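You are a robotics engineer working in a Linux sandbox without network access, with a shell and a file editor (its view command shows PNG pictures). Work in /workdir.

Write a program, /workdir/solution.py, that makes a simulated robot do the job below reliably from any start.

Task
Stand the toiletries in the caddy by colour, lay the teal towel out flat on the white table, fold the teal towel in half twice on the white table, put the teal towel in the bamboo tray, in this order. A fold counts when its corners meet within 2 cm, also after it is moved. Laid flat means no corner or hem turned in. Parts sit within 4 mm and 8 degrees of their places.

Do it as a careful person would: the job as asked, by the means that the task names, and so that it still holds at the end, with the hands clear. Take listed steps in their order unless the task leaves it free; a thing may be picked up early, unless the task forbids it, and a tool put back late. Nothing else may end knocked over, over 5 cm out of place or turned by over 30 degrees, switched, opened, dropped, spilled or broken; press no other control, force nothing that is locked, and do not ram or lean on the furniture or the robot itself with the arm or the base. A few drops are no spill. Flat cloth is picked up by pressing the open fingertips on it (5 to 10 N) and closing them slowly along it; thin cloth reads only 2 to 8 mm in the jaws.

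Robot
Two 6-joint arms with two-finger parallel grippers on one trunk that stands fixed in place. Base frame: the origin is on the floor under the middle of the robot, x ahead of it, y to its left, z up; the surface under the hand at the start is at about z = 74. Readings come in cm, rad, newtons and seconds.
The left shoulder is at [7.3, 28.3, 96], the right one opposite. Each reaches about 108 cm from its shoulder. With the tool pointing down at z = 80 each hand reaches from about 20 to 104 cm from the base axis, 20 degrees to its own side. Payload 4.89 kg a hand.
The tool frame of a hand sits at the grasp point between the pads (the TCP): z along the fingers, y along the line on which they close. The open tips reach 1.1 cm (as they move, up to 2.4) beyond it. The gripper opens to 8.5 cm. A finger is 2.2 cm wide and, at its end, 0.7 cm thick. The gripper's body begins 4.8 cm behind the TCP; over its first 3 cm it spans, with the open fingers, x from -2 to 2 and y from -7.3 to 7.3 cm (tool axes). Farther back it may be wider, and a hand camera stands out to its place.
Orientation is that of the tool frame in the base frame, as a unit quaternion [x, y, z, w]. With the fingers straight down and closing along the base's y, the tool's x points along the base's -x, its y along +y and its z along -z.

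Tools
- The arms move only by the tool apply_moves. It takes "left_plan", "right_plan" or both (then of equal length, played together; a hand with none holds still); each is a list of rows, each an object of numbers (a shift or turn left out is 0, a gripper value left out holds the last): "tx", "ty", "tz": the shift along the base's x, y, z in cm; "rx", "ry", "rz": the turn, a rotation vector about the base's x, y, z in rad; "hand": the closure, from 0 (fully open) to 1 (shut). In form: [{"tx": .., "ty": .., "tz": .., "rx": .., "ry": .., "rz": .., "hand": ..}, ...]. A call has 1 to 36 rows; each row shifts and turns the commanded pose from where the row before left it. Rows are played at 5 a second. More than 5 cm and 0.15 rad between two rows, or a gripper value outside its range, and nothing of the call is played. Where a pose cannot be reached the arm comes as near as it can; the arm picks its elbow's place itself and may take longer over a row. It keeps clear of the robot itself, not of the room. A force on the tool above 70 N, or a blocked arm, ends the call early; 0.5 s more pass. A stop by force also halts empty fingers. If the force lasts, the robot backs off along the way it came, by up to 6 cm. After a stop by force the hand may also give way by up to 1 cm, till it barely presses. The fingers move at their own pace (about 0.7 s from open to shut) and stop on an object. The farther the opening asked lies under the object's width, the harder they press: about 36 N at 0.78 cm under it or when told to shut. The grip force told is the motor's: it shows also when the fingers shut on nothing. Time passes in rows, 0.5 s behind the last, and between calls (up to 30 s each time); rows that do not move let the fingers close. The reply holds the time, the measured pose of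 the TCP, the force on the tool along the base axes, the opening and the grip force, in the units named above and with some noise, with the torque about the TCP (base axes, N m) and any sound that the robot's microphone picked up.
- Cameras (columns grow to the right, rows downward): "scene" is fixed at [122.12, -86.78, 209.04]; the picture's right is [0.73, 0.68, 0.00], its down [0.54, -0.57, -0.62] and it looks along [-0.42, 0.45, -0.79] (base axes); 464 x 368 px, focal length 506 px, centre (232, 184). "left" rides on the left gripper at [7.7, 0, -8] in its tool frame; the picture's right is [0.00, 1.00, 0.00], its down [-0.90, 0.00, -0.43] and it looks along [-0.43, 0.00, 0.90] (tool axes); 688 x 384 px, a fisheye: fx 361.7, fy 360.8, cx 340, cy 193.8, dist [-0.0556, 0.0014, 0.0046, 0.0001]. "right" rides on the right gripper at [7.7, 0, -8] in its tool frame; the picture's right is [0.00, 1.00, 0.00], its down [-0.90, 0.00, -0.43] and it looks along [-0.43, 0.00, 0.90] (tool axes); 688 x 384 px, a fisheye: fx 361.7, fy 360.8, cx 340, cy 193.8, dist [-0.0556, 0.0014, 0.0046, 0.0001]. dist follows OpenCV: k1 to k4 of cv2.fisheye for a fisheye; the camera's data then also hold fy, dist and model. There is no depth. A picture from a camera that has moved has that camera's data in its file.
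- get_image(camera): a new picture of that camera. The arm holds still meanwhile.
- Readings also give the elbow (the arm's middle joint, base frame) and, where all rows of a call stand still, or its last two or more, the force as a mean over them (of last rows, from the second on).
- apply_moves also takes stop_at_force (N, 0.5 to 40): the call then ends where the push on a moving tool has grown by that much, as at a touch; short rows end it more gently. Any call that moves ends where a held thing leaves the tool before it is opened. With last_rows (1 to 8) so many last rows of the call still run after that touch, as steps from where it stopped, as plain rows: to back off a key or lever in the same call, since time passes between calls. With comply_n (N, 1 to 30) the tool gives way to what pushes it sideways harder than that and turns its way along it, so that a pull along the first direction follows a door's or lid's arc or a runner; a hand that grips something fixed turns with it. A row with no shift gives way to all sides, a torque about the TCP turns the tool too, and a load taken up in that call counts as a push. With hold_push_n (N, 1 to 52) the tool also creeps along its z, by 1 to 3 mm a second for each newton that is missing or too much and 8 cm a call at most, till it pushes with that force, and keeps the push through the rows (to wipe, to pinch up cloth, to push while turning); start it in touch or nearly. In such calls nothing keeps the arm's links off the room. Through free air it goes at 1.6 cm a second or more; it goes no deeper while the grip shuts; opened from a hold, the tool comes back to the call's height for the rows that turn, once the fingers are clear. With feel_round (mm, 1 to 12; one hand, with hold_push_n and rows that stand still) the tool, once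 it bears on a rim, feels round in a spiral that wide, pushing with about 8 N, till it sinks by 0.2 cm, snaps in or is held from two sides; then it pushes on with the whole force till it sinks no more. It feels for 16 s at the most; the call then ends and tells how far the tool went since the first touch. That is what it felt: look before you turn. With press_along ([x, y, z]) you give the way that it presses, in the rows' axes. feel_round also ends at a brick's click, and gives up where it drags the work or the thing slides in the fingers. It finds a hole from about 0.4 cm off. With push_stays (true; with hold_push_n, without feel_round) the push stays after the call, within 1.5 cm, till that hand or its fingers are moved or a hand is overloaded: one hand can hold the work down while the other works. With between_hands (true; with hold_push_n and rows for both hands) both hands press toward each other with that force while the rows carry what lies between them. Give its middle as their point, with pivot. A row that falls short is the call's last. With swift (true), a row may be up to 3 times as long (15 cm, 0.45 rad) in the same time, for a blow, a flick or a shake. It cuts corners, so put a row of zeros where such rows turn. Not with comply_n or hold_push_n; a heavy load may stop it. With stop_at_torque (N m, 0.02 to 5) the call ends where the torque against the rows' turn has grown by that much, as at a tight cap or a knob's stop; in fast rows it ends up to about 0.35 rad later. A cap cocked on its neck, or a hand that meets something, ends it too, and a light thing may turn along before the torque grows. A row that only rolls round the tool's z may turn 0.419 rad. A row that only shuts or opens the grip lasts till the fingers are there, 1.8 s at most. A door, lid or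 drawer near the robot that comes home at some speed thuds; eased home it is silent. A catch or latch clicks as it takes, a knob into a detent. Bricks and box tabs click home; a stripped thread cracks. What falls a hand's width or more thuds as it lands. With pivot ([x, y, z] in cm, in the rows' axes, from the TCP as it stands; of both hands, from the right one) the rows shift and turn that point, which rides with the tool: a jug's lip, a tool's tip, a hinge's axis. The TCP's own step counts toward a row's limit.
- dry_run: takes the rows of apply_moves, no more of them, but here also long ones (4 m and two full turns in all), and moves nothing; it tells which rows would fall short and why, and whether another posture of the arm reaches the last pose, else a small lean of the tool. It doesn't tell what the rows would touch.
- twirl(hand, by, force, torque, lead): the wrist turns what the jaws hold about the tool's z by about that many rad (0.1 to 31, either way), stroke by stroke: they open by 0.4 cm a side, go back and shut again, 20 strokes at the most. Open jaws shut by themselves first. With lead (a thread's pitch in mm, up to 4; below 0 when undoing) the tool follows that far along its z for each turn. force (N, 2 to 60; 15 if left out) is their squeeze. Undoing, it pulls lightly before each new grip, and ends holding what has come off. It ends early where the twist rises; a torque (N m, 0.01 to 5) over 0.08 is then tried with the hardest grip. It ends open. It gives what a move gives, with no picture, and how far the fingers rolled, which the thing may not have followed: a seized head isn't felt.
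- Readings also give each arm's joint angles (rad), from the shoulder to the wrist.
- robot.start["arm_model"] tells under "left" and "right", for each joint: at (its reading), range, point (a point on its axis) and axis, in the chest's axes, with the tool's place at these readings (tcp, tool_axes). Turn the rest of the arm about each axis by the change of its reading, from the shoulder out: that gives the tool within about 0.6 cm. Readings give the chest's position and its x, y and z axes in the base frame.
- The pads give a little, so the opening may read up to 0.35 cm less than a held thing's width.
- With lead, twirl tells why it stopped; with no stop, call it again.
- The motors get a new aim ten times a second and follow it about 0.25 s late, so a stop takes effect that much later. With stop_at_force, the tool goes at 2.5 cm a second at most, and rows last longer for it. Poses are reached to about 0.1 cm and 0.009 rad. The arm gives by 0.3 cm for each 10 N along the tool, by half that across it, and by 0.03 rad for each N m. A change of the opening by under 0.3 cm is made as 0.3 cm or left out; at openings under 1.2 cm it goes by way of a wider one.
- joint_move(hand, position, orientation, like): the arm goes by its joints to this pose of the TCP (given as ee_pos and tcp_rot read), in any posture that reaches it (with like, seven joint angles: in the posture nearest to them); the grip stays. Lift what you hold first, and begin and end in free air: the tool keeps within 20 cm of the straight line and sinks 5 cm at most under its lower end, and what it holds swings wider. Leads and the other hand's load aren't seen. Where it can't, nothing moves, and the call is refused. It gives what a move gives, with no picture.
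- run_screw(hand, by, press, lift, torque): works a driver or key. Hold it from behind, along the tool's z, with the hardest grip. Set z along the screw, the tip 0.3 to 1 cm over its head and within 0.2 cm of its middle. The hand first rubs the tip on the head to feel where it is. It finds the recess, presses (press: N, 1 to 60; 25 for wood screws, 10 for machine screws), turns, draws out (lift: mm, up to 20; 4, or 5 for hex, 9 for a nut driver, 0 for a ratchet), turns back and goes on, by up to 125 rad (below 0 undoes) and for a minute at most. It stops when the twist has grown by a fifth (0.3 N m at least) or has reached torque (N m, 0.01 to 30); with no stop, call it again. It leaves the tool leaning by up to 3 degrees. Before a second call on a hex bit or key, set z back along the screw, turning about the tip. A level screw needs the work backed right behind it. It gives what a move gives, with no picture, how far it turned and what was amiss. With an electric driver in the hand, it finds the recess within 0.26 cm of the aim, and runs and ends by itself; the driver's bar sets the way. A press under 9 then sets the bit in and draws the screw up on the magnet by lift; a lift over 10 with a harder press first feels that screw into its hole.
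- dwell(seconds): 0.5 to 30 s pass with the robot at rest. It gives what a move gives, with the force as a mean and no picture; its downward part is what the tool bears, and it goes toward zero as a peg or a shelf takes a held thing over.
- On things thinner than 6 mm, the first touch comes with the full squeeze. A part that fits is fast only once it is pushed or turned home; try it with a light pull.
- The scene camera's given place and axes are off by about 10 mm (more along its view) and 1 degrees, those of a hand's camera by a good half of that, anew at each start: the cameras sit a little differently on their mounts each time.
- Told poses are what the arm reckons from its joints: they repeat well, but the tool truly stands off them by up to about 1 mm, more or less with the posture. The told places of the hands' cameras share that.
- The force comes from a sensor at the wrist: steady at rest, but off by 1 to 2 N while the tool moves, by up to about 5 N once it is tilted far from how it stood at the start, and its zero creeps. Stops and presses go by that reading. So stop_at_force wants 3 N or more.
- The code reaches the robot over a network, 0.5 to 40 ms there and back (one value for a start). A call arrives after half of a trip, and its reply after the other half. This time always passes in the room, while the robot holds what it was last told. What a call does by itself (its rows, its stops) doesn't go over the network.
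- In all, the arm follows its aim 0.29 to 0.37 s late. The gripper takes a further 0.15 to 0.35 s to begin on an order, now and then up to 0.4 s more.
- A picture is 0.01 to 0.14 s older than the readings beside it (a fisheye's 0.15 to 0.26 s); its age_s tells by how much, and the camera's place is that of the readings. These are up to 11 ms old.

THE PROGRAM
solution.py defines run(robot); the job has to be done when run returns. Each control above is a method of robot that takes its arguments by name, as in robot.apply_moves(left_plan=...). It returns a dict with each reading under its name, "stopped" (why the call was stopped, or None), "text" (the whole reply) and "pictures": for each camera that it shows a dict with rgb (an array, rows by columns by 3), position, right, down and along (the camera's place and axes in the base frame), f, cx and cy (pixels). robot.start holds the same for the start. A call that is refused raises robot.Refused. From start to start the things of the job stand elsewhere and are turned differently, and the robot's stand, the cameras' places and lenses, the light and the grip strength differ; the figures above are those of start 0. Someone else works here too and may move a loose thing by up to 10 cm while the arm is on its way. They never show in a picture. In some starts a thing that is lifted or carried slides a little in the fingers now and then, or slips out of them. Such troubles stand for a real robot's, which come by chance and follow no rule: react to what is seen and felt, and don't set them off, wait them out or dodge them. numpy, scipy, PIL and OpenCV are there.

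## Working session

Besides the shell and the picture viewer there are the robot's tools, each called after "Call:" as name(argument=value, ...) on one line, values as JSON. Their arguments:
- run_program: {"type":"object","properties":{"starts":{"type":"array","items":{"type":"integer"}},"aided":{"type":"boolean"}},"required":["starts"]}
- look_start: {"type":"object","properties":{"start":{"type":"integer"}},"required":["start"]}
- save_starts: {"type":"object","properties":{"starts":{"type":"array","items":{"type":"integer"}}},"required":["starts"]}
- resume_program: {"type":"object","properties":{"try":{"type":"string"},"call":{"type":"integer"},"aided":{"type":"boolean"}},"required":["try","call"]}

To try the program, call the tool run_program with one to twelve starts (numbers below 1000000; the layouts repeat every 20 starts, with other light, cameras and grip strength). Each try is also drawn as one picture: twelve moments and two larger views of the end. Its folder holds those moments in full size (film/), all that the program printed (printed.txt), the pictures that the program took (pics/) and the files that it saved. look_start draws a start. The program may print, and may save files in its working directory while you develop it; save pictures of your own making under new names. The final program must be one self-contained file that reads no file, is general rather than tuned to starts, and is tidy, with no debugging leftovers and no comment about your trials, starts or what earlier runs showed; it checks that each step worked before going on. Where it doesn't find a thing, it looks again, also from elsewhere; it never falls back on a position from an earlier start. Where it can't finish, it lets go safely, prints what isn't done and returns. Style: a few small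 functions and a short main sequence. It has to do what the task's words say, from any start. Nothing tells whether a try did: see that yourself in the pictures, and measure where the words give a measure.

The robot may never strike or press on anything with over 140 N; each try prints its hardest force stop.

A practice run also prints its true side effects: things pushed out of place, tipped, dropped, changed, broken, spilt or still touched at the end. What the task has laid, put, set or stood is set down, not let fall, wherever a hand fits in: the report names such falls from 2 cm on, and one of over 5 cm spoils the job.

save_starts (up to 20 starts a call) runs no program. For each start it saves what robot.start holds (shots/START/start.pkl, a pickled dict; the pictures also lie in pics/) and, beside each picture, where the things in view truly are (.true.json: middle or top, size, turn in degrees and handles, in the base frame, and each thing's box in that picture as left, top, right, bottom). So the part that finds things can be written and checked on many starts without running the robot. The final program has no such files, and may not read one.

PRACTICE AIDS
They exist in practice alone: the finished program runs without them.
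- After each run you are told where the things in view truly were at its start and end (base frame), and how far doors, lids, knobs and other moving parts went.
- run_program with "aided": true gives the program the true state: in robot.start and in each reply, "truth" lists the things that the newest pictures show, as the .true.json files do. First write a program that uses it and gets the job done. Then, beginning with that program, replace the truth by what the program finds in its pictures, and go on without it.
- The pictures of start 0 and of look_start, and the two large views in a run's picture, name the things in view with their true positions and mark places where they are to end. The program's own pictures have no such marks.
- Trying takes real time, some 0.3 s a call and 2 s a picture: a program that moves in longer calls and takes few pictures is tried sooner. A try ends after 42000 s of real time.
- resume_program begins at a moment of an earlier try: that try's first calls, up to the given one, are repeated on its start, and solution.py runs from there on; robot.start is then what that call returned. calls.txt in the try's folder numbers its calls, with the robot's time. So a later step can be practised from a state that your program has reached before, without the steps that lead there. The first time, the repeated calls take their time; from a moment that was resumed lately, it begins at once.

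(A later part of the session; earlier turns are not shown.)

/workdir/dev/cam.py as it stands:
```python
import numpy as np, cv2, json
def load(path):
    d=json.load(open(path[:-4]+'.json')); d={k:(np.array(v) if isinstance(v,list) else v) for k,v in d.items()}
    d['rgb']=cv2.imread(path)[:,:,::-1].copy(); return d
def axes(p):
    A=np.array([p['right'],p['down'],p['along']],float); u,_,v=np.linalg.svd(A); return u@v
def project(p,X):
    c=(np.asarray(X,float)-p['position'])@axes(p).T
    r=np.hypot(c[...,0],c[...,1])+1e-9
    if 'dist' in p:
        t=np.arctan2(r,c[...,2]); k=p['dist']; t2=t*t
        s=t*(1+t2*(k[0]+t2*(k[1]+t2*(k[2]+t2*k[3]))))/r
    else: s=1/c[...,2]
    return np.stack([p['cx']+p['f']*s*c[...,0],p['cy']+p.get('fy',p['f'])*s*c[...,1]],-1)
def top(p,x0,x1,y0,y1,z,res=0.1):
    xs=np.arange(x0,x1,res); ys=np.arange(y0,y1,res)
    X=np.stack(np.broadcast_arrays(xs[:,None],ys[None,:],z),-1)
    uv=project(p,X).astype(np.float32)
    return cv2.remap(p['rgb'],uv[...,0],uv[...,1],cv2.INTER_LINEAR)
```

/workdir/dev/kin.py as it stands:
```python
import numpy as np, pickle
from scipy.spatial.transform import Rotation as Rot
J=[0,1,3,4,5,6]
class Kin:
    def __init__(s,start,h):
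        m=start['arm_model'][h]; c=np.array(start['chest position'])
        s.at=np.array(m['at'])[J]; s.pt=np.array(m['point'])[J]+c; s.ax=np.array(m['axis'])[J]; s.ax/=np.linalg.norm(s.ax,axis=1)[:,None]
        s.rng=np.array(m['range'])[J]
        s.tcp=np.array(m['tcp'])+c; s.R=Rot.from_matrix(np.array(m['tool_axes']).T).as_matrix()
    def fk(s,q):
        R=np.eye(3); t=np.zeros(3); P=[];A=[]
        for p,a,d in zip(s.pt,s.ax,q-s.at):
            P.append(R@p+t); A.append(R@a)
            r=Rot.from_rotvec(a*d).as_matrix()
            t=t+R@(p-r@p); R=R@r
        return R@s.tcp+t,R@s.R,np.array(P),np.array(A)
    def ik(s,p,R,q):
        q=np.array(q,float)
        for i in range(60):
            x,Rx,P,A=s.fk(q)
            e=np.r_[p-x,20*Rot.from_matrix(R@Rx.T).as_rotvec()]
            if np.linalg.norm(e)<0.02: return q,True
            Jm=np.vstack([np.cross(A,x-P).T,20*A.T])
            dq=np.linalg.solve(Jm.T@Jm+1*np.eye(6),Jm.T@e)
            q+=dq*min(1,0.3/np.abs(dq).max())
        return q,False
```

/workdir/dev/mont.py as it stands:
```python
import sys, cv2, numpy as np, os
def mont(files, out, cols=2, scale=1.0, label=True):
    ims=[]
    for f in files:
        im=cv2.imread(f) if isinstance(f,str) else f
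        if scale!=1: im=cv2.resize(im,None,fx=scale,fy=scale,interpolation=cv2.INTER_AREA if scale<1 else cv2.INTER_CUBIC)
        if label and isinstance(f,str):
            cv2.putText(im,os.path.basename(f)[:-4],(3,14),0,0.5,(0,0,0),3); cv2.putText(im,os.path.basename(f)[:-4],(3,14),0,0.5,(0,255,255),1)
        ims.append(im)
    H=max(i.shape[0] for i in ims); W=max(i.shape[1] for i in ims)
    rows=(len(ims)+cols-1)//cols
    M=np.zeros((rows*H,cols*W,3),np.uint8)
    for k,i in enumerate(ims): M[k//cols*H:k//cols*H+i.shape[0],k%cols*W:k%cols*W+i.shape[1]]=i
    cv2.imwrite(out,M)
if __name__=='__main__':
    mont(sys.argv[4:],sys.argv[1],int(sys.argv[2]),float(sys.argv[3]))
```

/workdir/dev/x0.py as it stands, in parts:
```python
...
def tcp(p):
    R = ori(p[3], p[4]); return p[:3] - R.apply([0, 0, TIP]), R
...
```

Call:
run_program(starts=[0,4,12], aided=true)

```text
start 0: the program crashed; ended at 26 s after 11 calls; force stops 0; side effects: guest towel is still touched; picture: runs/005_start0/film.png
truly, at the start (base frame, cm): caddy middle [53.5, 26.5, 75.8], turned -87.0 degrees; shampoo miniature middle [44.2, 26.5, 79.0], turned -8.0 degrees; shower gel miniature middle [38.0, 17.0, 78.6], turned -147.0 degrees; lotion miniature middle [75.9, 38.1, 78.4], turned -94.0 degrees; after-sun miniature middle [61.9, 33.8, 78.2], turned 87.0 degrees; wrapped soap middle [68.6, 44.4, 77.3], turned 148.0 degrees; teal towel middle [53.4, -20.9, 76.0], its own corners [[47.6, -11.0, 74.5], [45.4, -21.9, 74.6], [45.0, -33.8, 74.7], [49.4, -13.0, 79.0]], 28% lying open; white table top [70.0, -10.0, 74.0], turned -90.0 degrees; bamboo tray top [55.0, -47.5, 74.5], turned -90.0 degrees; bamboo tray middle [55.0, -47.5, 75.2], turned -90.0 degrees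; round vase middle [95.0, 35.0, 81.6], turned -90.0 degrees
truly, at the end (base frame, cm): caddy middle [53.5, 26.5, 75.8], turned -87.0 degrees; shampoo miniature middle [44.2, 26.5, 79.0], turned -8.0 degrees; shower gel miniature middle [38.0, 17.0, 78.6], turned -147.0 degrees; lotion miniature middle [75.9, 38.1, 78.4], turned -94.0 degrees; after-sun miniature middle [61.9, 33.8, 78.2], turned 87.0 degrees; wrapped soap middle [68.6, 44.4, 77.3], turned 148.0 degrees; teal towel middle [72.1, -28.1, 75.8], its own corners [[71.2, -10.2, 74.6], [79.9, -22.2, 74.3], [72.1, -52.2, 80.5], [60.9, -28.3, 74.5]], 38% lying open; white table top [70.0, -10.0, 74.0], turned -90.0 degrees; bamboo tray top [55.0, -47.5, 74.5], turned -90.0 degrees; bamboo tray middle [55.0, -47.5, 75.2], turned -90.0 degrees
pinch t 12.2 wall 40  l [ 50.  22. 104.] F[0.1 0.4 0.2] w8.53 r [ 46.2 -32.2  74.5] F[ 1.8 -0.2  5.4] w0.59 
      ([[47.6, -11.0, 74.5], [45.4, -21.9, 74.6], [45.1, -33.9, 75.0], [49.4, -13.0, 79.0]], 0.28)
up t 16.3 wall 54  l [ 50.  22. 104.] F[-0.1  0.3  0.4] w8.53 r [ 71.9 -14.9 124.9] F[ 0.   0.2 -0.4] w0.57 
      ([[73.1, -8.1, 77.8], [78.9, -18.2, 86.7], [72.0, -17.0, 125.4], [67.2, -18.3, 103.3]], 0.11)
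laid t 21.3 wall 69  l [ 50.  22. 104.] F[-0.1  0.1  0.3] w8.53 r [ 72.1 -50.   80.1] F[0.3 0.6 0.3] w0.57 
      ([[71.2, -10.2, 74.6], [79.9, -22.1, 74.3], [72.1, -52.2, 80.6], [60.9, -28.3, 74.5]], 0.38)
Traceback (most recent call last):
  File "solution.py", line 85, in run
    b.go(left=[*p, 75]); b.pinch(['left']); b.show('pinch')
    ~~~~^^^^^^^^^^^^^^^
  File "solution.py", line 55, in go
    return s.play(paths, grips, **opts)
           ~~~~~~^^^^^^^^^^^^^^^^^^^^^^
  File "solution.py", line 41, in play
    r = s.r.apply_moves(**plans, **kw)
Refused: row 1 steps farther than a row can; nothing moved

start 4: the program crashed; ended at 24 s after 11 calls; force stops 0; side effects: guest towel is still touched; picture: runs/005_start4/film.png
truly, at the start (base frame, cm): caddy middle [41.0, 23.0, 75.8], turned -84.0 degrees; shampoo miniature middle [50.6, 24.9, 79.0], turned 84.0 degrees; shower gel miniature middle [69.5, 36.3, 78.6], turned -133.0 degrees; lotion miniature middle [51.5, 35.2, 78.4], turned -39.0 degrees; after-sun miniature middle [59.5, 21.6, 78.2], turned -32.0 degrees; wrapped soap middle [51.9, 12.2, 77.3], turned -174.0 degrees; teal towel middle [47.0, -18.6, 76.1], its own corners [[42.8, -7.1, 74.6], [38.8, -16.7, 74.7], [35.0, -29.1, 74.3], [47.4, -10.4, 80.0]], 28% lying open; white table top [65.0, -10.0, 74.0], turned -90.0 degrees; bamboo tray top [50.0, -47.5, 74.5], turned -90.0 degrees; bamboo tray middle [50.0, -47.5, 75.2], turned -90.0 degrees
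truly, at the end (base frame, cm): caddy middle [41.0, 23.0, 75.8], turned -84.0 degrees; shampoo miniature middle [50.6, 24.9, 79.0], turned 84.0 degrees; shower gel miniature middle [69.5, 36.3, 78.6], turned -133.0 degrees; lotion miniature middle [51.5, 35.2, 78.4], turned -39.0 degrees; after-sun miniature middle [59.5, 21.6, 78.2], turned -32.0 degrees; wrapped soap middle [51.9, 12.2, 77.3], turned -174.0 degrees; teal towel middle [67.6, -28.1, 76.2], its own corners [[68.0, -9.1, 74.6], [72.6, -25.3, 74.3], [67.0, -52.1, 80.9], [64.8, -30.5, 74.2]], 33% lying open; white table top [65.0, -10.0, 74.0], turned -90.0 degrees; bamboo tray top [50.0, -47.5, 74.5], turned -90.0 degrees; bamboo tray middle [50.0, -47.5, 75.2], turned -90.0 degrees
pinch t 11.3 wall 31  l [ 49.9  22.  104. ] F[-0.3 -0.2  0.9] w8.53 r [ 36.6 -27.7  74.4] F[ 0.4 -1.7  6.1] w0.6 
      ([[42.8, -7.1, 74.6], [38.8, -16.7, 74.7], [35.3, -29.0, 75.3], [47.4, -10.4, 80.0]], 0.27)
up t 15.3 wall 49  l [ 49.9  22.  104. ] F[0.5 0.4 0.9] w8.53 r [ 67.1 -15.  125. ] F[ 0.2  0.4 -0.6] w0.44 
      ([[69.1, -5.5, 79.3], [73.9, -19.7, 87.3], [67.1, -17.1, 125.9], [68.1, -17.4, 104.7]], 0.1)
laid t 20.3 wall 68  l [ 49.9  22.  104. ] F[0.7 0.5 1. ] w8.53 r [ 66.9 -50.   80. ] F[-0.1  0.6  0.3] w0.44 
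      ([[68.0, -9.1, 74.6], [72.6, -25.3, 74.3], [67.0, -52.1, 80.9], [64.8, -30.5, 74.2]], 0.33)
Traceback (most recent call last):
  File "solution.py", line 85, in run
    b.go(left=[*p, 75]); b.pinch(['left']); b.show('pinch')
    ~~~~^^^^^^^^^^^^^^^
  File "solution.py", line 55, in go
    return s.play(paths, grips, **opts)
           ~~~~~~^^^^^^^^^^^^^^^^^^^^^^
  File "solution.py", line 41, in play
    r = s.r.apply_moves(**plans, **kw)
Refused: row 1 steps farther than a row can; nothing moved

start 12: the program ran to its end; ended at 49 s after 22 calls; force stops 0; side effects: none; picture: runs/005_start12/film.png
truly, at the start (base frame, cm): caddy middle [41.6, 44.9, 75.8], turned -94.0 degrees; shampoo miniature middle [56.9, 37.8, 79.0], turned -107.0 degrees; shower gel miniature middle [69.2, 25.2, 78.6], turned -72.0 degrees; lotion miniature middle [43.2, 24.3, 78.4], turned 14.0 degrees; after-sun miniature middle [73.5, 46.3, 78.2], turned -161.0 degrees; wrapped soap middle [71.0, 18.6, 77.3], turned -175.0 degrees; teal towel middle [47.2, -4.0, 76.2], its own corners [[43.4, 6.6, 74.6], [39.3, -4.0, 74.4], [37.2, -15.6, 74.6], [48.4, 4.4, 78.3]], 28% lying open; white table top [65.0, 0.0, 74.0], turned -90.0 degrees; bamboo tray top [50.0, -37.5, 74.5], turned -90.0 degrees; bamboo tray middle [50.0, -37.5, 75.2], turned -90.0 degrees
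truly, at the end (base frame, cm): caddy middle [41.6, 44.9, 75.8], turned -94.0 degrees; shampoo miniature middle [56.9, 37.8, 79.0], turned -107.0 degrees; shower gel miniature middle [69.2, 25.2, 78.6], turned -72.0 degrees; lotion miniature middle [43.2, 24.3, 78.4], turned 14.0 degrees; after-sun miniature middle [73.5, 46.3, 78.2], turned -161.0 degrees; wrapped soap middle [73.5, 18.9, 77.3], turned -149.0 degrees; teal towel middle [57.0, -27.8, 75.8], its own corners [[55.1, -7.5, 74.3], [72.0, -29.4, 74.3], [73.8, -34.8, 74.3], [51.6, -37.7, 74.8]], 53% lying open; white table top [65.0, 0.0, 74.0], turned -90.0 degrees; bamboo tray top [50.0, -37.5, 74.5], turned -90.0 degrees; bamboo tray middle [50.0, -37.5, 75.2], turned -90.0 degrees
pinch t 12.2 wall 41  l [ 50.1  22.  104. ] F[-0.8  0.3  0.5] w8.51 r [ 38.5 -14.1  74.5] F[ 1.7 -0.1  5.8] w0.68 
      ([[43.4, 6.6, 74.6], [39.3, -4.0, 74.4], [37.0, -15.7, 74.7], [48.4, 4.4, 78.3]], 0.27)
up t 16.4 wall 57  l [ 50.1  22.  104. ] F[-0.4  0.   0.2] w8.51 r [ 66.9  -5.  125. ] F[ 0.4  0.1 -0.6] w0.4 
      ([[63.2, -4.2, 77.5], [69.8, -5.9, 86.4], [66.9, -7.2, 125.2], [74.0, -8.3, 104.0]], 0.09)
laid t 21.5 wall 76  l [ 50.1  22.  104. ] F[-0.1  0.4  0.1] w8.51 r [ 67.1 -39.9  80.1] F[ 0.   0.3 -0.3] w0.4 
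      ([[63.9, -2.1, 74.5], [72.5, -6.6, 74.3], [67.0, -42.1, 80.3], [71.3, -22.6, 74.3]], 0.43)
pinch t 31.2 wall 113  l [64.3 -4.1 75. ] F[2.  0.8 7.4] w0.0 r [ 67.1 -39.9  80.1] F[ 0.6  0.6 -0.1] w0.4 
      ([[62.3, -2.6, 74.2], [72.7, -6.5, 74.3], [67.0, -42.1, 80.3], [71.3, -22.6, 74.3]], 0.43)
up t 34.1 wall 125  l [ 44.9  10.1 103.9] F[ 0.  -0.2 -0.1] w0.0 r [ 44.9 -30.  104. ] F[ 0.5  0.  -0.4] w0.4 
      ([[60.4, -5.4, 74.3], [67.9, -31.5, 74.3], [44.9, -32.2, 104.3], [42.7, -35.6, 82.7]], 0.48)
stretch t 37.2 wall 136  l [ 45.  16. 104.] F[ 0.1 -0.4  0.6] w0.0 r [ 45.1 -36.  104. ] F[ 0.6  0.1 -0.8] w0.4 
      ([[55.3, -7.5, 74.3], [68.3, -31.1, 74.3], [45.0, -38.2, 104.3], [46.5, -40.8, 82.4]], 0.48)
relax t 38.0 wall 139  l [ 45.   15.4 104. ] F[-0.2  0.2  0.4] w0.0 r [ 45.  -35.3 104. ] F[-0.1 -0.5 -0.3] w0.4 
      ([[55.3, -7.5, 74.3], [68.3, -31.1, 74.3], [45.0, -37.5, 104.3], [48.3, -40.1, 82.6]], 0.48)
laid t 42.1 wall 158  l [71.  15.2 76.8] F[-8.3  0.2 19.7] w0.0 r [ 71.  -35.3  76.1] F[-0.3  0.1  0.2] w0.4 
      ([[55.1, -7.5, 74.3], [71.9, -29.5, 74.3], [70.9, -37.5, 76.3], [51.6, -37.7, 74.8]], 0.53)
end t 48.6 wall 175  l [ 54.9   0.1 105.1] F[-0.2 -0.1  0.6] w8.51 r [ 55. -35. 106.] F[0.3 0.2 1. ] w8.51 
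      ([[55.1, -7.5, 74.3], [72.0, -29.4, 74.3], [73.8, -34.8, 74.3], [51.6, -37.7, 74.8]], 0.53)
```

```bash
cd /workdir; ls runs
```

```text
002_start1
003_start0
004_start0
005_start0
005_start12
005_start4
```

```bash
cd /workdir && python3 dev/mont.py dev/m.png 3 0.85 $(ls runs/005_start*/pics/*.png | grep -v 000_ | head -12); python3 - <<'EOF'
import sys; sys.path.insert(0,'dev')
from kin import *
from x0 import *
s=pickle.load(open('shots/0/start.pkl','rb'))
k=Kin(s,'left')
for y in (-10,-5,0,10,20,40):
  out=[]
  for pitch in (0,):
    for x in range(40,110):
        p,R=tcp(np.array([x,y,74.4,0,0.]))
        q,ok=k.ik(p,R.as_matrix(),k.at)
        if not ok or q[2]<0.3: break
    print(y,x,q)
EOF
cat runs/005_start0/pics/0*_left.json | tr '}' '\n' | cut -c1-160
```

```text
-10 82 [0.5 1.4 0.2 1.6 1.6 0.5]
-5 85 [0.4 1.4 0.2 1.6 1.6 0.4]
0 88 [0.3 1.4 0.2 1.6 1.6 0.3]
10 92 [0.2 1.4 0.3 1.7 1.6 0.2]
20 95 [0.1 1.4 0.3 1.7 1.6 0.1]
40 98 [-0.1  1.4  0.2  1.6  1.6 -0.1]
{"position": [56.06, 34.0, 112.01], "right": [-0.0019, 1.0, -0.0], "down": [0.9023, 0.0018, 0.431], "along": [0.431, 0.0007, -0.9023], "f": 361.7, "cx": 340.0, 
{"position": [62.49, -4.8, 116.43], "right": [-0.0001, 1.0, -0.0011], "down": [0.9968, 0.0003, 0.08], "along": [0.08, -0.0011, -0.9968], "f": 361.7, "cx": 340.0
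{"position": [62.57, -4.71, 116.21], "right": [0.0071, 0.9999, -0.0062], "down": [0.9973, -0.0066, 0.0729], "along": [0.0728, -0.0066, -0.9973], "f": 361.7, "cx
```

View /workdir/dev/m.png

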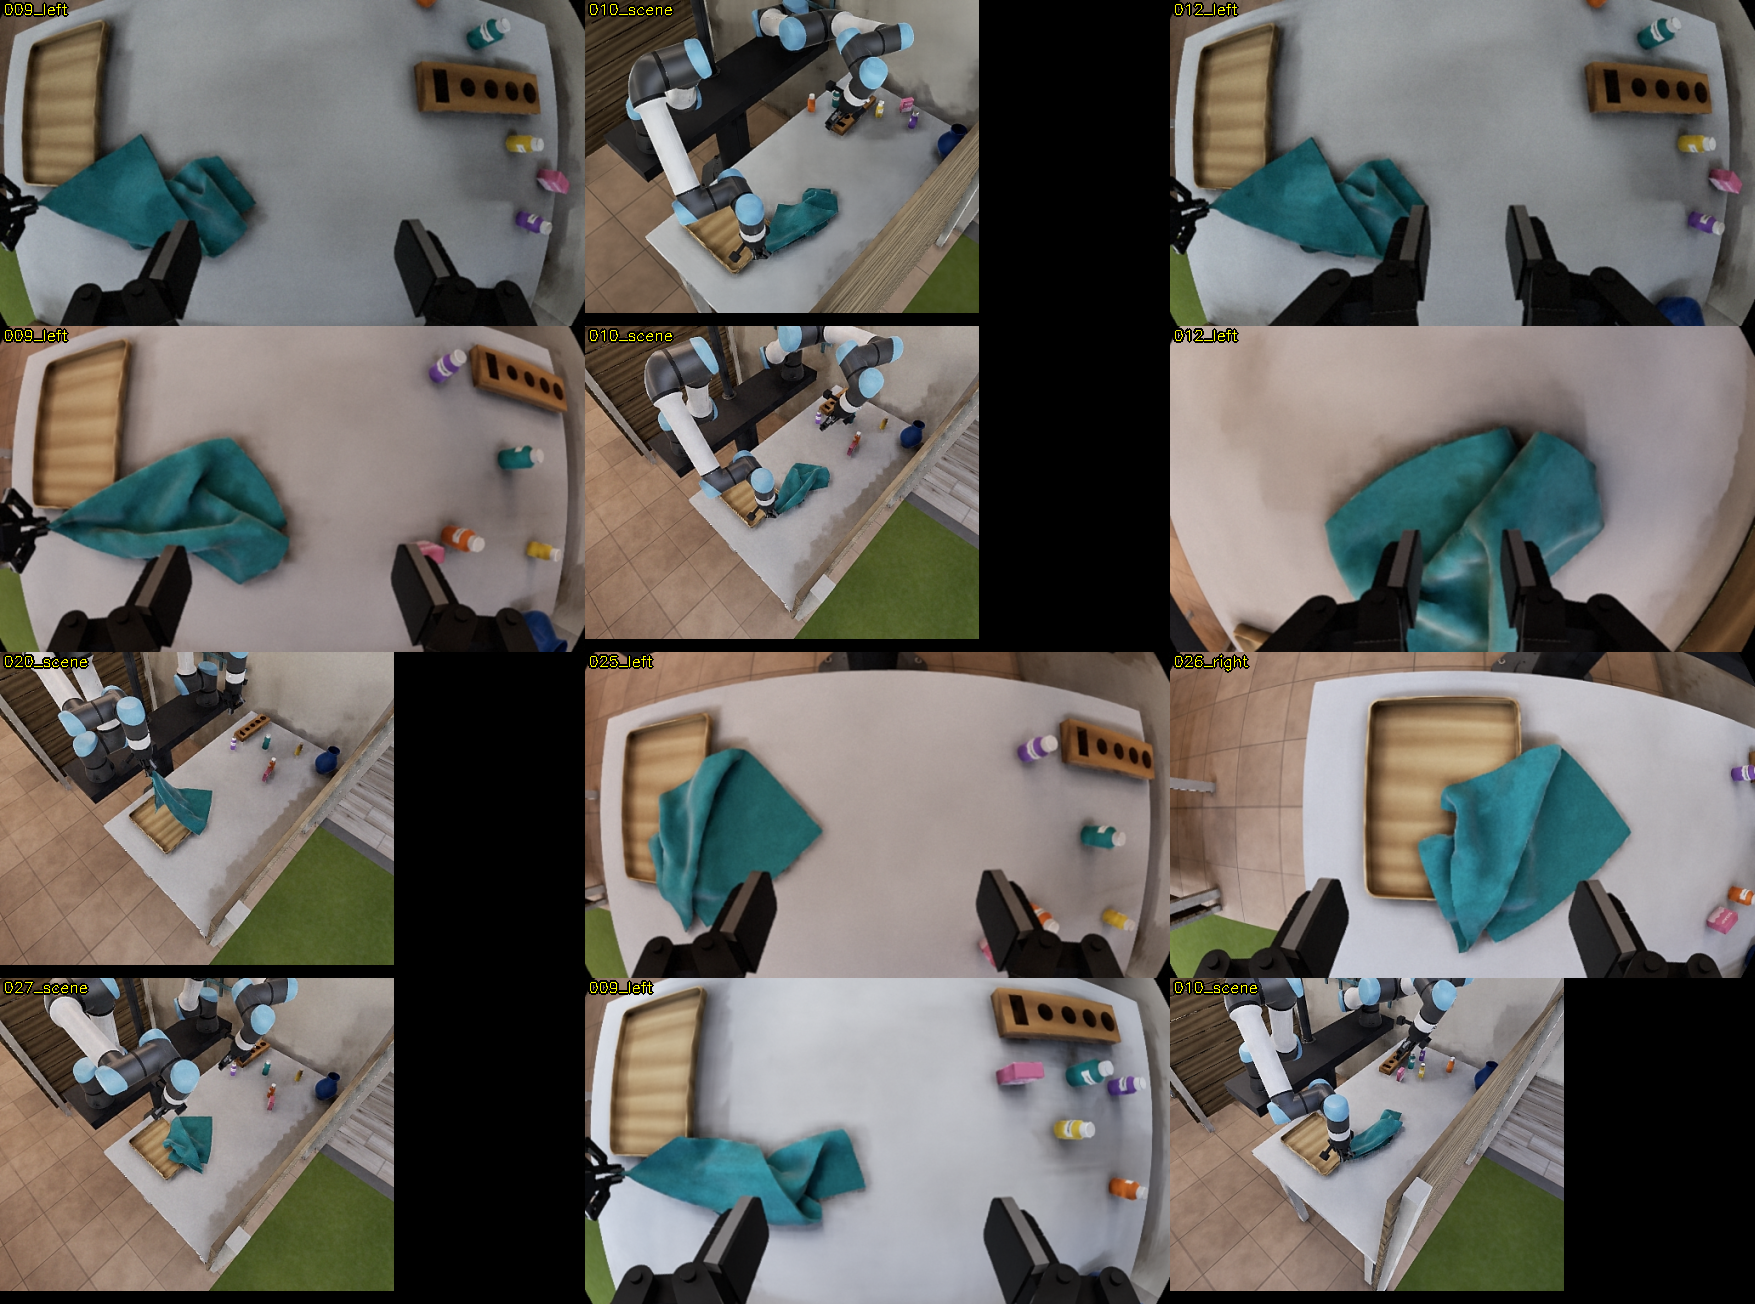

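```bash
cd /workdir && cat >> dev/cam.py <<'EOF'
def ray(p,uv):
    uv=np.asarray(uv,float); a=(uv[...,0]-p['cx'])/p['f']; b=(uv[...,1]-p['cy'])/p.get('fy',p['f'])
    if 'dist' in p:
        d=np.hypot(a,b)+1e-12; t=d.copy(); k=p['dist']
        for _ in range(8): t2=t*t; t=d/(1+t2*(k[0]+t2*(k[1]+t2*(k[2]+t2*k[3]))))
        c=np.stack([a/d*np.sin(t),b/d*np.sin(t),np.cos(t)],-1)
    else: c=np.stack([a,b,np.ones_like(a)],-1)
    return c@axes(p)
def onplane(p,uv,z,ax=2):
    r=ray(p,uv); return p['position']+r*((z-p['position'][ax])/r[...,ax])[...,None]
EOF
python3 - <<'EOF'
import sys; sys.path.insert(0,'dev')
from cam import *
import pickle
np.set_printoptions(precision=1,suppress=True)
p=load('runs/003_start0/pics/002_left.png'); print('wall/floor',onplane(p,[[433,40],[433,70]],0), 'table corner',onplane(p,[535,92],74))
p=load('runs/003_start0/pics/005_left.png'); print('wall/floor',onplane(p,[[418,10],[418,40]],0))
s=pickle.load(open('shots/6/start.pkl','rb')); p=s['pictures']['scene']
print('fence top',onplane(p,np.array([[470,0],[602,240]])/1.3,94.5,0))
s=pickle.load(open('shots/2/start.pkl','rb')); p=s['pictures']['scene']
print('fence top',onplane(p,np.array([[1530-1206,25],[1800-1206,72]])/1.3,99.5,0))
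ims=[]
for i,(x0,y0) in ((3,(150,10)),(18,(290,130)),(8,(200,90)),(7,(160,10)),(15,(190,40)),(1,(170,70))):
    im=cv2.imread(f'shots/{i}/pics/000_scene.png')[y0:y0+120,x0:x0+130]
    im=(255*(im/255.)**0.55).astype(np.uint8)
    ims.append(cv2.resize(im,None,fx=4,fy=4,interpolation=cv2.INTER_CUBIC))
cv2.imwrite('dev/m.png',np.vstack([np.hstack(ims[:3]),np.hstack(ims[3:])]))
EOF
```

```text
wall/floor [[-4.1 58.3  0. ]
 [ 7.2 57.4  0. ]] table corner [35.2 49.8 74. ]
wall/floor [[-10.6  51.2   0. ]
 [  0.6  50.4   0. ]]
fence top [[ 94.5  57.4 110.9]
 [ 94.5 -67.4 123.3]]
fence top [[ 99.5  14.8 123.3]
 [ 99.5 -58.3 124.3]]
```

View /workdir/dev/m.png

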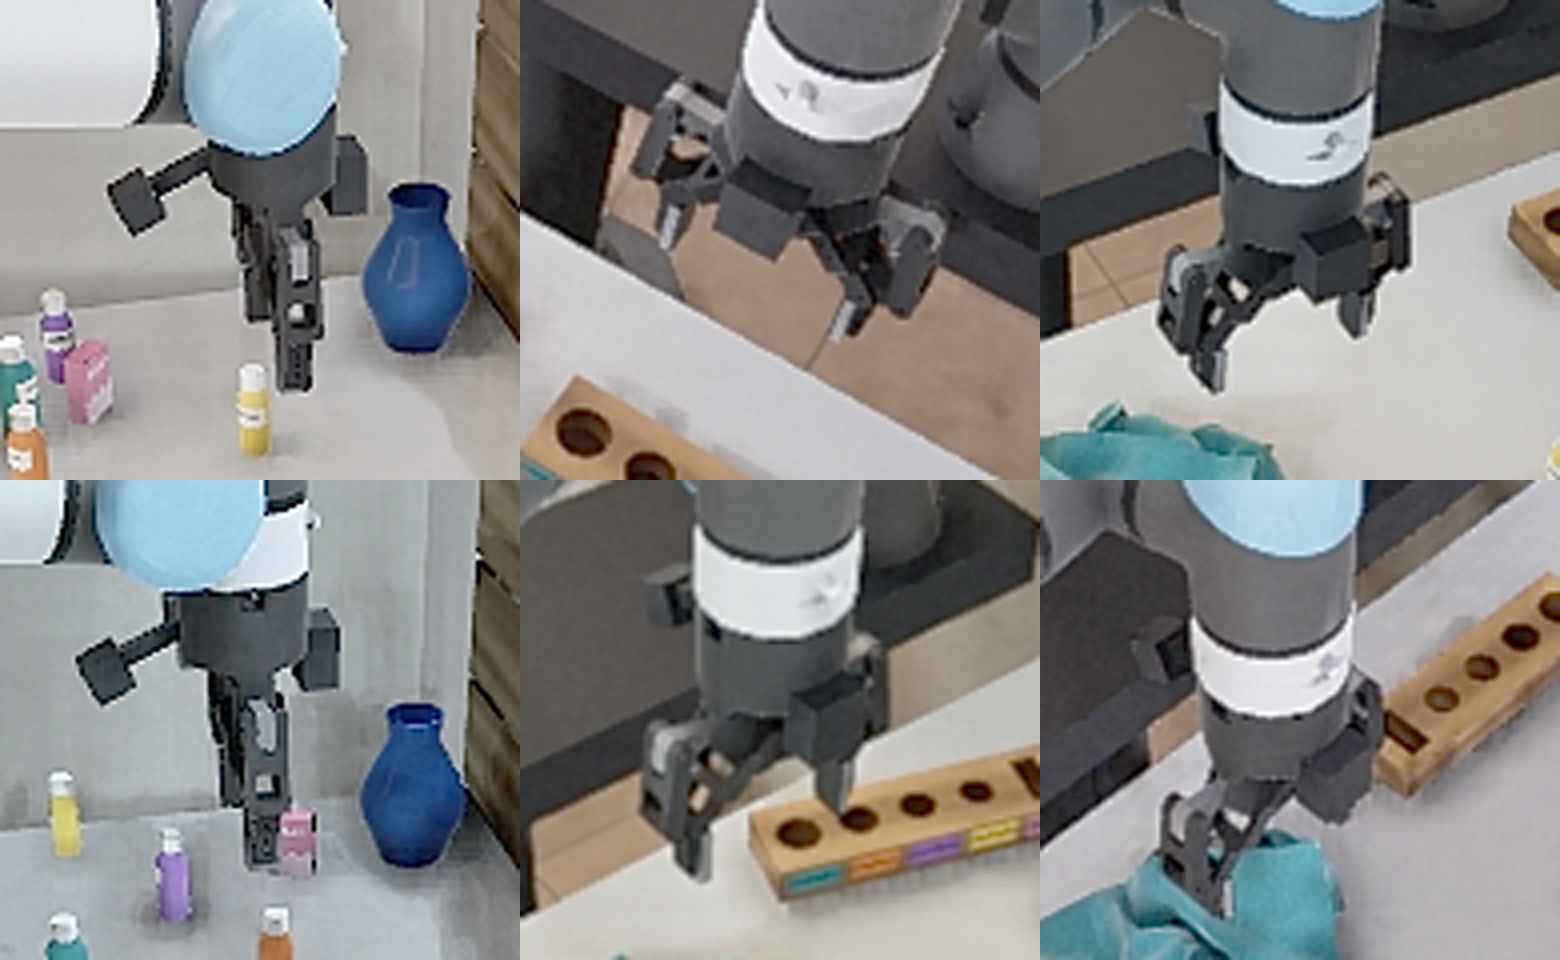

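```bash
cd /workdir && mkdir -p src && cat > src/a_core.py <<'EOF'
"""Stand the toiletries in the caddy, spread the towel, fold it twice and put it in the tray.

Lengths are in cm and angles in rad, in the base frame. A hand's pose is (x, y, z, yaw, pitch):
the point between the shut fingertips, the turn about the vertical, and the lean about the line
on which the fingers close. The hand's camera is on the side opposite to the yaw's direction,
and a positive pitch swings the fingertips toward that side.
"""
import itertools

import cv2
import numpy as np
from scipy import ndimage, optimize
from scipy.spatial.transform import Rotation

LEFT, RIGHT = "left", "right"
BOTH = (LEFT, RIGHT)
SIDE = {LEFT: 1, RIGHT: -1}
TIP = 2.4            # the shut fingertips, beyond the TCP
OPEN = 8.5
LOOK_DOWN = 0.44     # the pitch at which a hand's camera looks straight down
TABLE_Z = 74.0
CRUISE_Z = 91.0      # fingertips at this height pass over all that stands on the table
UP = np.array([0.0, 0.0, 1.0])


class Trouble(Exception):
    """A step that could not be done."""


# ---------------------------------------------------------------- geometry

def unit(angle):
    return np.stack([np.cos(angle), np.sin(angle)], -1)


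def heading(v):
    v = np.asarray(v)
    return np.arctan2(v[..., 1], v[..., 0])


def wrap(angle, period=2 * np.pi):
    return (angle + period / 2) % period - period / 2


def norm(v):
    return np.linalg.norm(v, axis=-1)


def lifted(xy, z):
    """Points of the plane, put at height z."""
    xy = np.asarray(xy, float)
    return np.concatenate([xy, np.broadcast_to(np.asarray(z, float)[..., None], xy.shape[:-1] + (1,))], -1)


def turned(xy, angle):
    c, s = np.cos(angle), np.sin(angle)
    return np.asarray(xy, float) @ np.array([[c, s], [-s, c]])


def tool_axes(pose):
    """The tool's x, y and z axes as the columns of a matrix, for one pose or many."""
    pose = np.asarray(pose, float)
    c, s, cp, sp = np.cos(pose[..., 3]), np.sin(pose[..., 3]), np.cos(pose[..., 4]), np.sin(pose[..., 4])
    return np.stack([np.stack([-c * cp, -s * cp, sp], -1), np.stack([-s, c, 0 * c], -1),
                     np.stack([-c * sp, -s * sp, -cp], -1)], -1)


def raised(pose, by):
    return np.asarray(pose, float) + [0, 0, by, 0, 0]


def at_height(pose, z):
    pose = np.array(pose, float)
    pose[..., 2] = z
    return pose


def sampled(ways, step, turn=0.13):
    """Cut the hands' lines of poses into equally many steps, none longer than step and turn."""
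    ways = np.array(ways, float)
    parts = [ways[:, :1]]
    for a, b in zip(ways.swapaxes(0, 1), ways.swapaxes(0, 1)[1:]):
        count = max(norm((b - a)[:, :3]).max() / step, norm((b - a)[:, 3:]).max() / turn)
        parts.append(np.linspace(a, b, int(np.ceil(count)) + 1, axis=1)[:, 1:])
    return np.concatenate(parts, 1)


# ---------------------------------------------------------------- the robot's shape

def hand_balls(width):
    """Balls (x, y, z, radius; tool axes, from the shut fingertips) that fill the hand."""
    half, back = width / 2, 1.3 * (width / OPEN) ** 2.5
    finger = [(x, half + 0.35, -back - z, 0.45) for x in (-0.7, 0.7) for z in (0.45, 1.6, 2.8)]
    finger += [(0, half + 0.9, -back - 4.2, 1.3), (0, half + 2.0, -back - 5.4, 1.4),
               (0, 0.3 * width + 3.2, -7.8, 1.9), (0, 0.2 * width + 3.6, -10.0, 1.9)]
    body = [(0, 0, -9.2, 2.0), (0, 0, -12.5, 3.9), (0, 0, -16.5, 4.0), (-4.5, 0, -12.3, 2.5), (8.2, 0, -11.6, 2.2)]
    return np.array(finger + [(x, -y, z, r) for x, y, z, r in finger] + body)


def arm_shape(hand, poses, width):
    """For each pose: the balls of hand and forearm, those of upper arm and base, and the reach to spare."""
    poses = np.atleast_2d(np.asarray(poses, float))
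    axes, side, upper, fore = tool_axes(poses), SIDE[hand], 42.5, 39.2
    base, z = np.array([6.0, 42.0 * side, 96.0]), axes[:, :, 2]
    wrist = poses[:, :3] - 26.6 * z
    swing = heading(wrist - base) + side * np.arcsin(np.minimum(13.4 / norm((wrist - base)[:, :2]), 1))
    ahead, across = lifted(unit(swing), 0), lifted(unit(swing + np.pi / 2), 0)
    link = np.cross(z, across)
    link /= norm(link)[:, None] + 1e-9
    knuckle = wrist - 10 * link
    out, rise = ((knuckle - base) * ahead).sum(1), knuckle[:, 2] - base[2]
    span = np.hypot(out, rise)
    slope = np.arctan2(rise, out) + np.arccos(np.clip((upper ** 2 + span ** 2 - fore ** 2) / (2 * upper * span), -1, 1))
    elbow = base + upper * (np.cos(slope)[:, None] * ahead + np.sin(slope)[:, None] * UP)
    roll = np.arctan2((np.cross(-link, axes[:, :, 0]) * -z).sum(1), (-link * axes[:, :, 0]).sum(1))
    roll = poses[:, 3] - swing + wrap(roll - poses[:, 3] + swing)
    spare = np.min([upper + fore - 1.5 - span, span - 14, out - 6, 20 * (2.9 - np.abs(roll)),
                    20 * (0.9 - np.abs((z * across).sum(1)))], 0)
    inward, end = -side * across, knuckle - 12.7 * side * -across * -1
    end = knuckle - 12.7 * inward
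    own = hand_balls(width)
    moving = [(wrist + 6 * z, 4.0), (wrist, 4.4), (wrist - 2 * z, 4.4), (wrist - 5 * link, 4.0), (knuckle, 4.4),
              (knuckle - 2 * link, 4.4), (end + 6 * inward, 4.0), (end - 1.2 * inward, 4.6)]
    moving += [(end + share * (elbow + 0.7 * inward - end), 4.6) for share in (0.18, 0.36, 0.54, 0.72)]
    fixed = [(base + 13.8 * inward + share * (elbow - base), radius)
             for share, radius in ((0, 7.3), (0.2, 5.6), (0.4, 5.4), (0.6, 5.4), (0.8, 5.6), (1, 7.3))]
    fixed += [(elbow + 0.7 * inward, 6.2), (base + 0 * elbow, 7.3), (base - 10 * UP + 0 * elbow, 7.6)]
    moving, fixed = (np.stack([lifted(p, r) for p, r in balls], 1) for balls in (moving, fixed))
    placed = lifted(poses[:, None, :3] + np.einsum("nij,kj->nki", axes, own[:, :3]), own[:, 3])
    return np.concatenate([placed, moving], 1), fixed, spare


def ball_gap(a, b):
    """The least gap between two sets of balls, for each pose."""
    gaps = norm(a[:, :, None, :3] - b[:, None, :, :3]) - a[:, :, None, 3] - b[:, None, :, 3]
    return gaps.min((1, 2))


def arms_gap(left, right, width=OPEN):
    """The gap between the two arms, for each pair of poses."""
    a, b = (np.concatenate(arm_shape(hand, poses, width)[:2], 1) for hand, poses in zip(BOTH, (left, right)))
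    coarse = a[0, :, 3] > 1
    return ball_gap(a[:, coarse], b[:, coarse])


class Room:
    """The table with the wall and fence beside it, and what stands on it as upright posts."""

    def __init__(self):
        self.low, self.high = np.array([20.0, -70.0]), np.array([90.0, 49.0])
        self.posts = {}

    def all_posts(self, but=()):
        """Rows of x, y, radius and top."""
        return np.vstack([np.zeros((0, 4))] + [p for name, p in self.posts.items() if name not in but])

    def post_gap(self, balls, but=()):
        posts = self.all_posts(but)
        aside = norm(balls[:, :, None, :2] - posts[:, :2]) - posts[:, 2]
        above = balls[:, :, None, 2] - posts[:, 3]
        gaps = np.hypot(np.maximum(aside, 0), np.maximum(above, 0)) + np.minimum(np.maximum(aside, above), 0)
        return (gaps - balls[:, :, None, 3]).min((1, 2), initial=50)

    def clearance(self, hand, poses, width=OPEN, but=()):
        """For each pose, how far the arm stays from touching anything or running out of reach."""
        moving, fixed, spare = arm_shape(hand, poses, width)
        every = np.concatenate([moving, fixed], 1)
        x, y, z, r = np.moveaxis(every, -1, 0)
        beam = np.hypot(np.maximum(x - 17, 0), np.maximum(z - 80, 0)) - r
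        mast = np.hypot(x - 3, y) - 4 - r
        coarse = moving[:, moving[0, :, 3] > 1]
        gaps = [spare, self.post_gap(moving[:, :-4], but), ball_gap(coarse[:, :-6], fixed) + 1,
                (self.high[1] + WALL_GAP - y - r).min(1), (self.high[0] - 1 - x - r).min(1),
                beam[:, :-2].min(1), mast.min(1), (coarse[..., 2] - coarse[..., 3]).min(1) - TABLE_Z]
        return np.min(gaps, 0)


WALL_GAP = 6.5       # kept to, of the gap between the table's left edge and the wall
EOF
sed -i '/inward, end = -side \* across/c\    inward = -side * across' src/a_core.py
cat > src/b_move.py <<'EOF'


# ---------------------------------------------------------------- moving the arms

class Arms:
    """Moves the hands between poses, clear of the room, and takes their pictures."""

    def __init__(self, robot, room):
        self.robot, self.room = robot, room
        self.pose, self.aim, self.mount = {}, {}, {hand: np.zeros(6) for hand in BOTH}
        self.asked = {hand: OPEN for hand in BOTH}
        for hand in BOTH:
            self.pose[hand] = np.zeros(5)
        self.note(robot.start, BOTH)

    def note(self, reply, hands):
        """Take the hands' poses from a reply; their aim lies deeper by what the arm gives."""
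        self.reply = reply
        for hand in hands:
            tcp, axes = np.array(reply[hand + "_ee_pos"]), Rotation.from_quat(reply[hand + "_tcp_rot"]).as_matrix()
            yaw = self.pose[hand][3] + wrap(heading(axes[:, 1]) - np.pi / 2 - self.pose[hand][3])
            self.pose[hand] = np.r_[tcp + TIP * axes[:, 2], yaw, np.arctan2(axes[2, 0], -axes[2, 2])]
            if hand in self.aim and np.abs(self.aim[hand][1] - axes).max() < 0.02:
                axes = self.aim[hand][1]
            push = self.force(hand)[2]
            self.aim[hand] = tcp - 0.03 * push * (push > 3) * UP, axes

    def force(self, hand):
        return np.array(self.reply[hand + "_force"])

    def width(self, hand):
        return self.reply[hand + "_gripper_width"]

    def rows(self, hand, path):
        rows, (tcp, axes) = [], self.aim[hand]
        for pose in path:
            new_axes = tool_axes(pose)
            new_tcp = pose[:3] - TIP * new_axes[:, 2]
            change = np.r_[new_tcp - tcp, Rotation.from_matrix(new_axes @ axes.T).as_rotvec()]
            rows.append(dict(zip(("tx", "ty", "tz", "rx", "ry", "rz"), change.tolist())))
            tcp, axes = new_tcp, new_axes
        return rows, (tcp, axes)

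    def move(self, ways, step=4.2, width=None, **options):
        """Take each hand along its line of poses, both in step. Returns why that ended early, if it did."""
        hands = list(ways)
        paths = sampled([np.vstack([self.pose[hand], ways[hand]]) for hand in hands], step)[:, 1:]
        for part in np.array_split(paths, max(1, int(np.ceil(paths.shape[1] / 36))), axis=1):
            if not part.size:
                return None
            plans = {}
            for hand, path in zip(hands, part):
                plans[hand + "_plan"], self.aim[hand] = self.rows(hand, path)
                self.pose[hand] = path[-1]
                if width is not None:
                    plans[hand + "_plan"][0]["hand"] = self.closure(hand, width)
            self.note(self.robot.apply_moves(**plans, **options), hands)
            if self.reply["stopped"]:
                return self.reply["stopped"]
            if any(norm(self.pose[hand][:3] - path[-1, :3]) > 2.5 for hand, path in zip(hands, part)):
                return "the arm fell short"
        return None

    def closure(self, hand, width):
        self.asked[hand] = width
        return float(np.clip(1 - width / OPEN, 0, 1))

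    def grip(self, hands, widths, **options):
        """Step the fingers through these openings, one to a row."""
        plans = {hand + "_plan": [{"hand": self.closure(hand, w)} for w in widths] for hand in hands}
        self.note(self.robot.apply_moves(**plans, **options), hands)

    def clearance(self, ways, width=OPEN, but=()):
        """The least gap on the way of one hand or both, to the room and to each other."""
        paths = dict(zip(ways, sampled(list(ways.values()), 4.0, 0.25)))
        gaps = [self.room.clearance(hand, path, width, but).min() for hand, path in paths.items()]
        both = [paths.get(hand, self.pose[hand]) for hand in BOTH]
        return min(*gaps, arms_gap(*both, width).min() - 1)

    def route(self, hand, goal, floor, width=OPEN):
        """The shortest clear way to a pose: up to floor, over, and down; else the clearest way."""
        start, goal = self.pose[hand], np.asarray(goal, float)
        first, last = (at_height(p, max(p[2], floor)) for p in (start, goal))
        vias = [[]]
        for x, y in ((52, 22), (52, 8), (42, 16), (62, 16), (52, 34)):
            hub = [x, y * SIDE[hand], max(first[2], last[2])]
            vias += [[np.r_[hub, (first[3:] + last[3:]) / 2]], [np.r_[hub, first[3:]], np.r_[hub, last[3:]]]]
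        want = min(2.0, self.clearance({hand: [first]}, width) - 0.3, self.clearance({hand: [last]}, width) - 0.3)
        best = None
        for via in vias:
            gap = self.clearance({hand: [first, *via, last]}, width)
            if best is None or gap > best[0]:
                best = gap, [first, *via, last, goal]
            if gap >= want:
                break
        if best[0] < min(want, 0):
            raise Trouble(f"there is no clear way for the {hand} hand")
        return best[1]

    def travel(self, hand, goal, floor=CRUISE_Z, width=None, step=4.2):
        shape = max(self.width(hand), width or 0)
        return self.move({hand: self.route(hand, goal, floor, shape)}, step, width)

    def look(self, camera):
        picture = self.robot.get_image(camera=camera)["pictures"][camera]
        return View(picture, self.mount.get(camera))


def view_pose(point, distance, yaw, pitch=LOOK_DOWN):
    """The pose from which a hand's camera has this point a little above the middle of its picture."""
    axes = tool_axes([0, 0, 0, yaw, pitch])
    camera = point - distance * axes @ [-0.33, 0, 0.944]
    return np.r_[camera - axes @ [7.7, 0, -8 - TIP], yaw, pitch]
EOF
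cat src/a_core.py src/b_move.py > dev/core_tmp.py && cd dev && python3 - <<'EOF'
from core_tmp import *
from kin import Kin
import pickle,time
np.set_printoptions(precision=1,suppress=True,linewidth=200)
s=pickle.load(open('../shots/0/start.pkl','rb'))
rng=np.random.default_rng(0)
for h in BOTH:
    k=Kin(s,h)
    for i in range(4):
        P=np.array([rng.uniform(35,65),SIDE[h]*rng.uniform(0,40),rng.uniform(75,100),rng.uniform(-2,2),rng.uniform(-.6,.6)])
        q=k.at
        for f in np.linspace(0.1,1,10):
            Pf=P*[1,1,1,f,f]; A=tool_axes(Pf); q,ok=k.ik(P[:3]-TIP*A[:,2],A,q)
        x,R,pts,ax=k.fk(q); m,fx,sp=arm_shape(h,P,8.5)
        print(h,P,ok,q,sp,'knuckle',pts[4]-m[0,-8,:3],'end',pts[3]-m[0,-5,:3],'elbow',pts[2]-fx[0,6,:3])
r=Room(); t=time.time(); print(r.clearance(LEFT,np.array([[x,25,78,0,0] for x in range(24,100,6)],float)),time.time()-t)
print(r.clearance(LEFT,np.array([[x,42,78,0,0] for x in range(24,100,6)],float)))
print(r.clearance(LEFT,np.array([[60,44,78,-1.57,p] for p in np.arange(-.6,.7,.15)],float)))
for d in (10,15,20,25): print(d,[round(arms_gap([55+d/2*np.cos(a),-10+d/2*np.sin(a),74,0,0],[55-d/2*np.cos(a),-10-d/2*np.sin(a),74,0,0],3)[0],1) for a in np.radians([0,45,90,135,180])])
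EOF
```

```text
left [54.1 10.8 76.  -1.9  0.4] True [ 0.5  0.6  1.9  2.4  1.9 -1.4] [10.7] knuckle [-0.  0.  0.] end [-0.6 -1.1  0. ] elbow [-0.  0.  0.]
left [62.4 24.3 93.2  0.2  0.5] True [0.  0.6 1.3 1.3 1.5 0.2] [14.1] knuckle [ 0. -0.  0.] end [-0.  -1.2  0. ] elbow [ 0.  0. -0.]
left [59.5  0.1 96.4 -1.9  0.3] True [ 0.6  0.5  1.3  1.7  1.8 -1.3] [12.8] knuckle [-0.  0.  0.] end [-0.7 -1.   0. ] elbow [-0.  0. -0.]
left [40.3 34.5 88.5 -0.8 -0.1] True [-0.2 -0.3  2.5  2.2  1.5 -1. ] [13.4] knuckle [-0. -0.  0.] end [ 0.3 -1.2  0. ] elbow [-0.  0. -0.]
right [35.8 -5.  91.8  0.6  0.1] True [0.6 0.1 2.  1.9 1.6 0. ] [18.] knuckle [-0. -0.  0.] end [-0.7  1.   0. ] elbow [-0.  0.  0.]
right [ 46.5 -39.9  99.5   0.7   0.2] True [-0.2 -0.1  2.   1.8  1.7 -0.9] [15.1] knuckle [0. 0. 0.] end [0.2 1.2 0. ] elbow [0. 0. 0.]
right [ 55.7 -15.6  78.4   0.9   0. ] True [ 0.3  0.5  1.9  2.4  1.6 -0.6] [17.6] knuckle [-0.  0.  0.] end [-0.3  1.2  0. ] elbow [-0.  0.  0.]
right [ 44.3 -19.4  97.2   1.7  -0.2] True [ 0.1 -0.1  2.1  1.9  1.4 -1.6] [14.6] knuckle [-0. -0.  0.] end [-0.1  1.2  0. ] elbow [-0.  0.  0.]
[ -0.2   4.3   5.9   5.9   5.9   5.9   5.9   5.9   5.9   4.   -2.   -8.  -14. ] 0.0009911060333251953
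[ -5.2  -0.9   0.9  -0.3  -1.1  -1.7  -2.1  -2.4  -2.7  -2.9  -3.1  -8.  -14. ]
[-15.1 -12.4  -9.5  -6.6  -3.6  -0.6   2.4   5.3   5.9]
10 [np.float64(-4.1), np.float64(-0.6), np.float64(-2.2), np.float64(-0.6), np.float64(-5.6)]
15 [np.float64(-2.3), np.float64(2.9), np.float64(2.8), np.float64(2.9), np.float64(-3.7)]
20 [np.float64(2.6), np.float64(7.6), np.float64(7.8), np.float64(7.6), np.float64(0.4)]
25 [np.float64(7.1), np.float64(12.5), np.float64(12.8), np.float64(11.7), np.float64(5.1)]
```

```bash
cd /workdir && cat > dev/t_collect.py <<'EOF'
class View:
    def __init__(s, p, m): pass
def truth_room(room, T):
    c = np.array(T['white table']['top'][:2]); room.low, room.high = c - [34, 59], c + [34, 59]
    for n, t in T.items():
        if 'miniature' in n or 'soap' in n or 'vase' in n:
            room.posts[n] = np.array([[*t['centre'][:2], max(t['size'][:2]) / 2, t['foot_top_z'][1]]])
def run(robot):
    room = Room(); arms = Arms(robot, room)
    T = {t['name']: t for t in robot.start['truth']}; truth_room(room, T)
    print(robot.dry_run(left_plan=[{'tx': 30}, {'tx': 30}]))
    arms.move({LEFT: [[46, 22, 108, 0, 0.6]], RIGHT: [[46, -25, 108, 0, 0.6]]})
    arms.look(LEFT); arms.look(RIGHT)
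    arms.move({LEFT: [[58, 24, 106, 0, 0.3]], RIGHT: [[50, -35, 108, 0, 0.3]]})
    arms.look(LEFT); arms.look('scene')
    c = np.r_[T['caddy']['centre'][:2], 77.6]
    def view(hand, pt, d, yaw, pitches, tag):
        cands = [(abs(dy) + 2 * i * 0.3, view_pose(pt, d, yaw + dy, p)) for i, p in enumerate(pitches) for dy in np.arange(-1.5, 1.6, 0.25)]
        for _, P in sorted(cands, key=lambda c: c[0]):
            if P[2] > 86 and arms.clearance({hand: [P]}) > 1.5:
                s = arms.travel(hand, P, floor=89); arms.look(hand); print(tag, hand, P.round(2), s, arms.pose[hand].round(2)); return
        print(tag, 'none')
    for d, yaw, ps in ((40, 0, (.44, .2)), (25, 2.0, (.44, .2, 0)), (25, 0, (.44, .2, 0)), (27, -0.8, (0, .2)), (25, -2.0, (.44, .2, 0))):
        view(LEFT, c, d, yaw, ps, 'cal')
    for n, t in T.items():
        if 'miniature' in n or 'soap' in n:
            view(LEFT, np.array(t['centre']), 23, 0, (.44, .2, 0) if n[0] in 'lw' else (0, .2, .44), n)
    arms.travel(LEFT, [66, 28, 112, 0, 0])
    for d, yaw, ps in ((45, 1.2, (0, -.3, .3)), (30, 1.6, (0, -.3, .3)), (32, 0, (.44, .2, 0)), (35, -1.6, (.7, .9, .44))):
        view(RIGHT, c, d, yaw, ps, 'cal')
EOF
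cat src/a_core.py src/b_move.py dev/t_collect.py > solution.py
```

```text
(no output)
```

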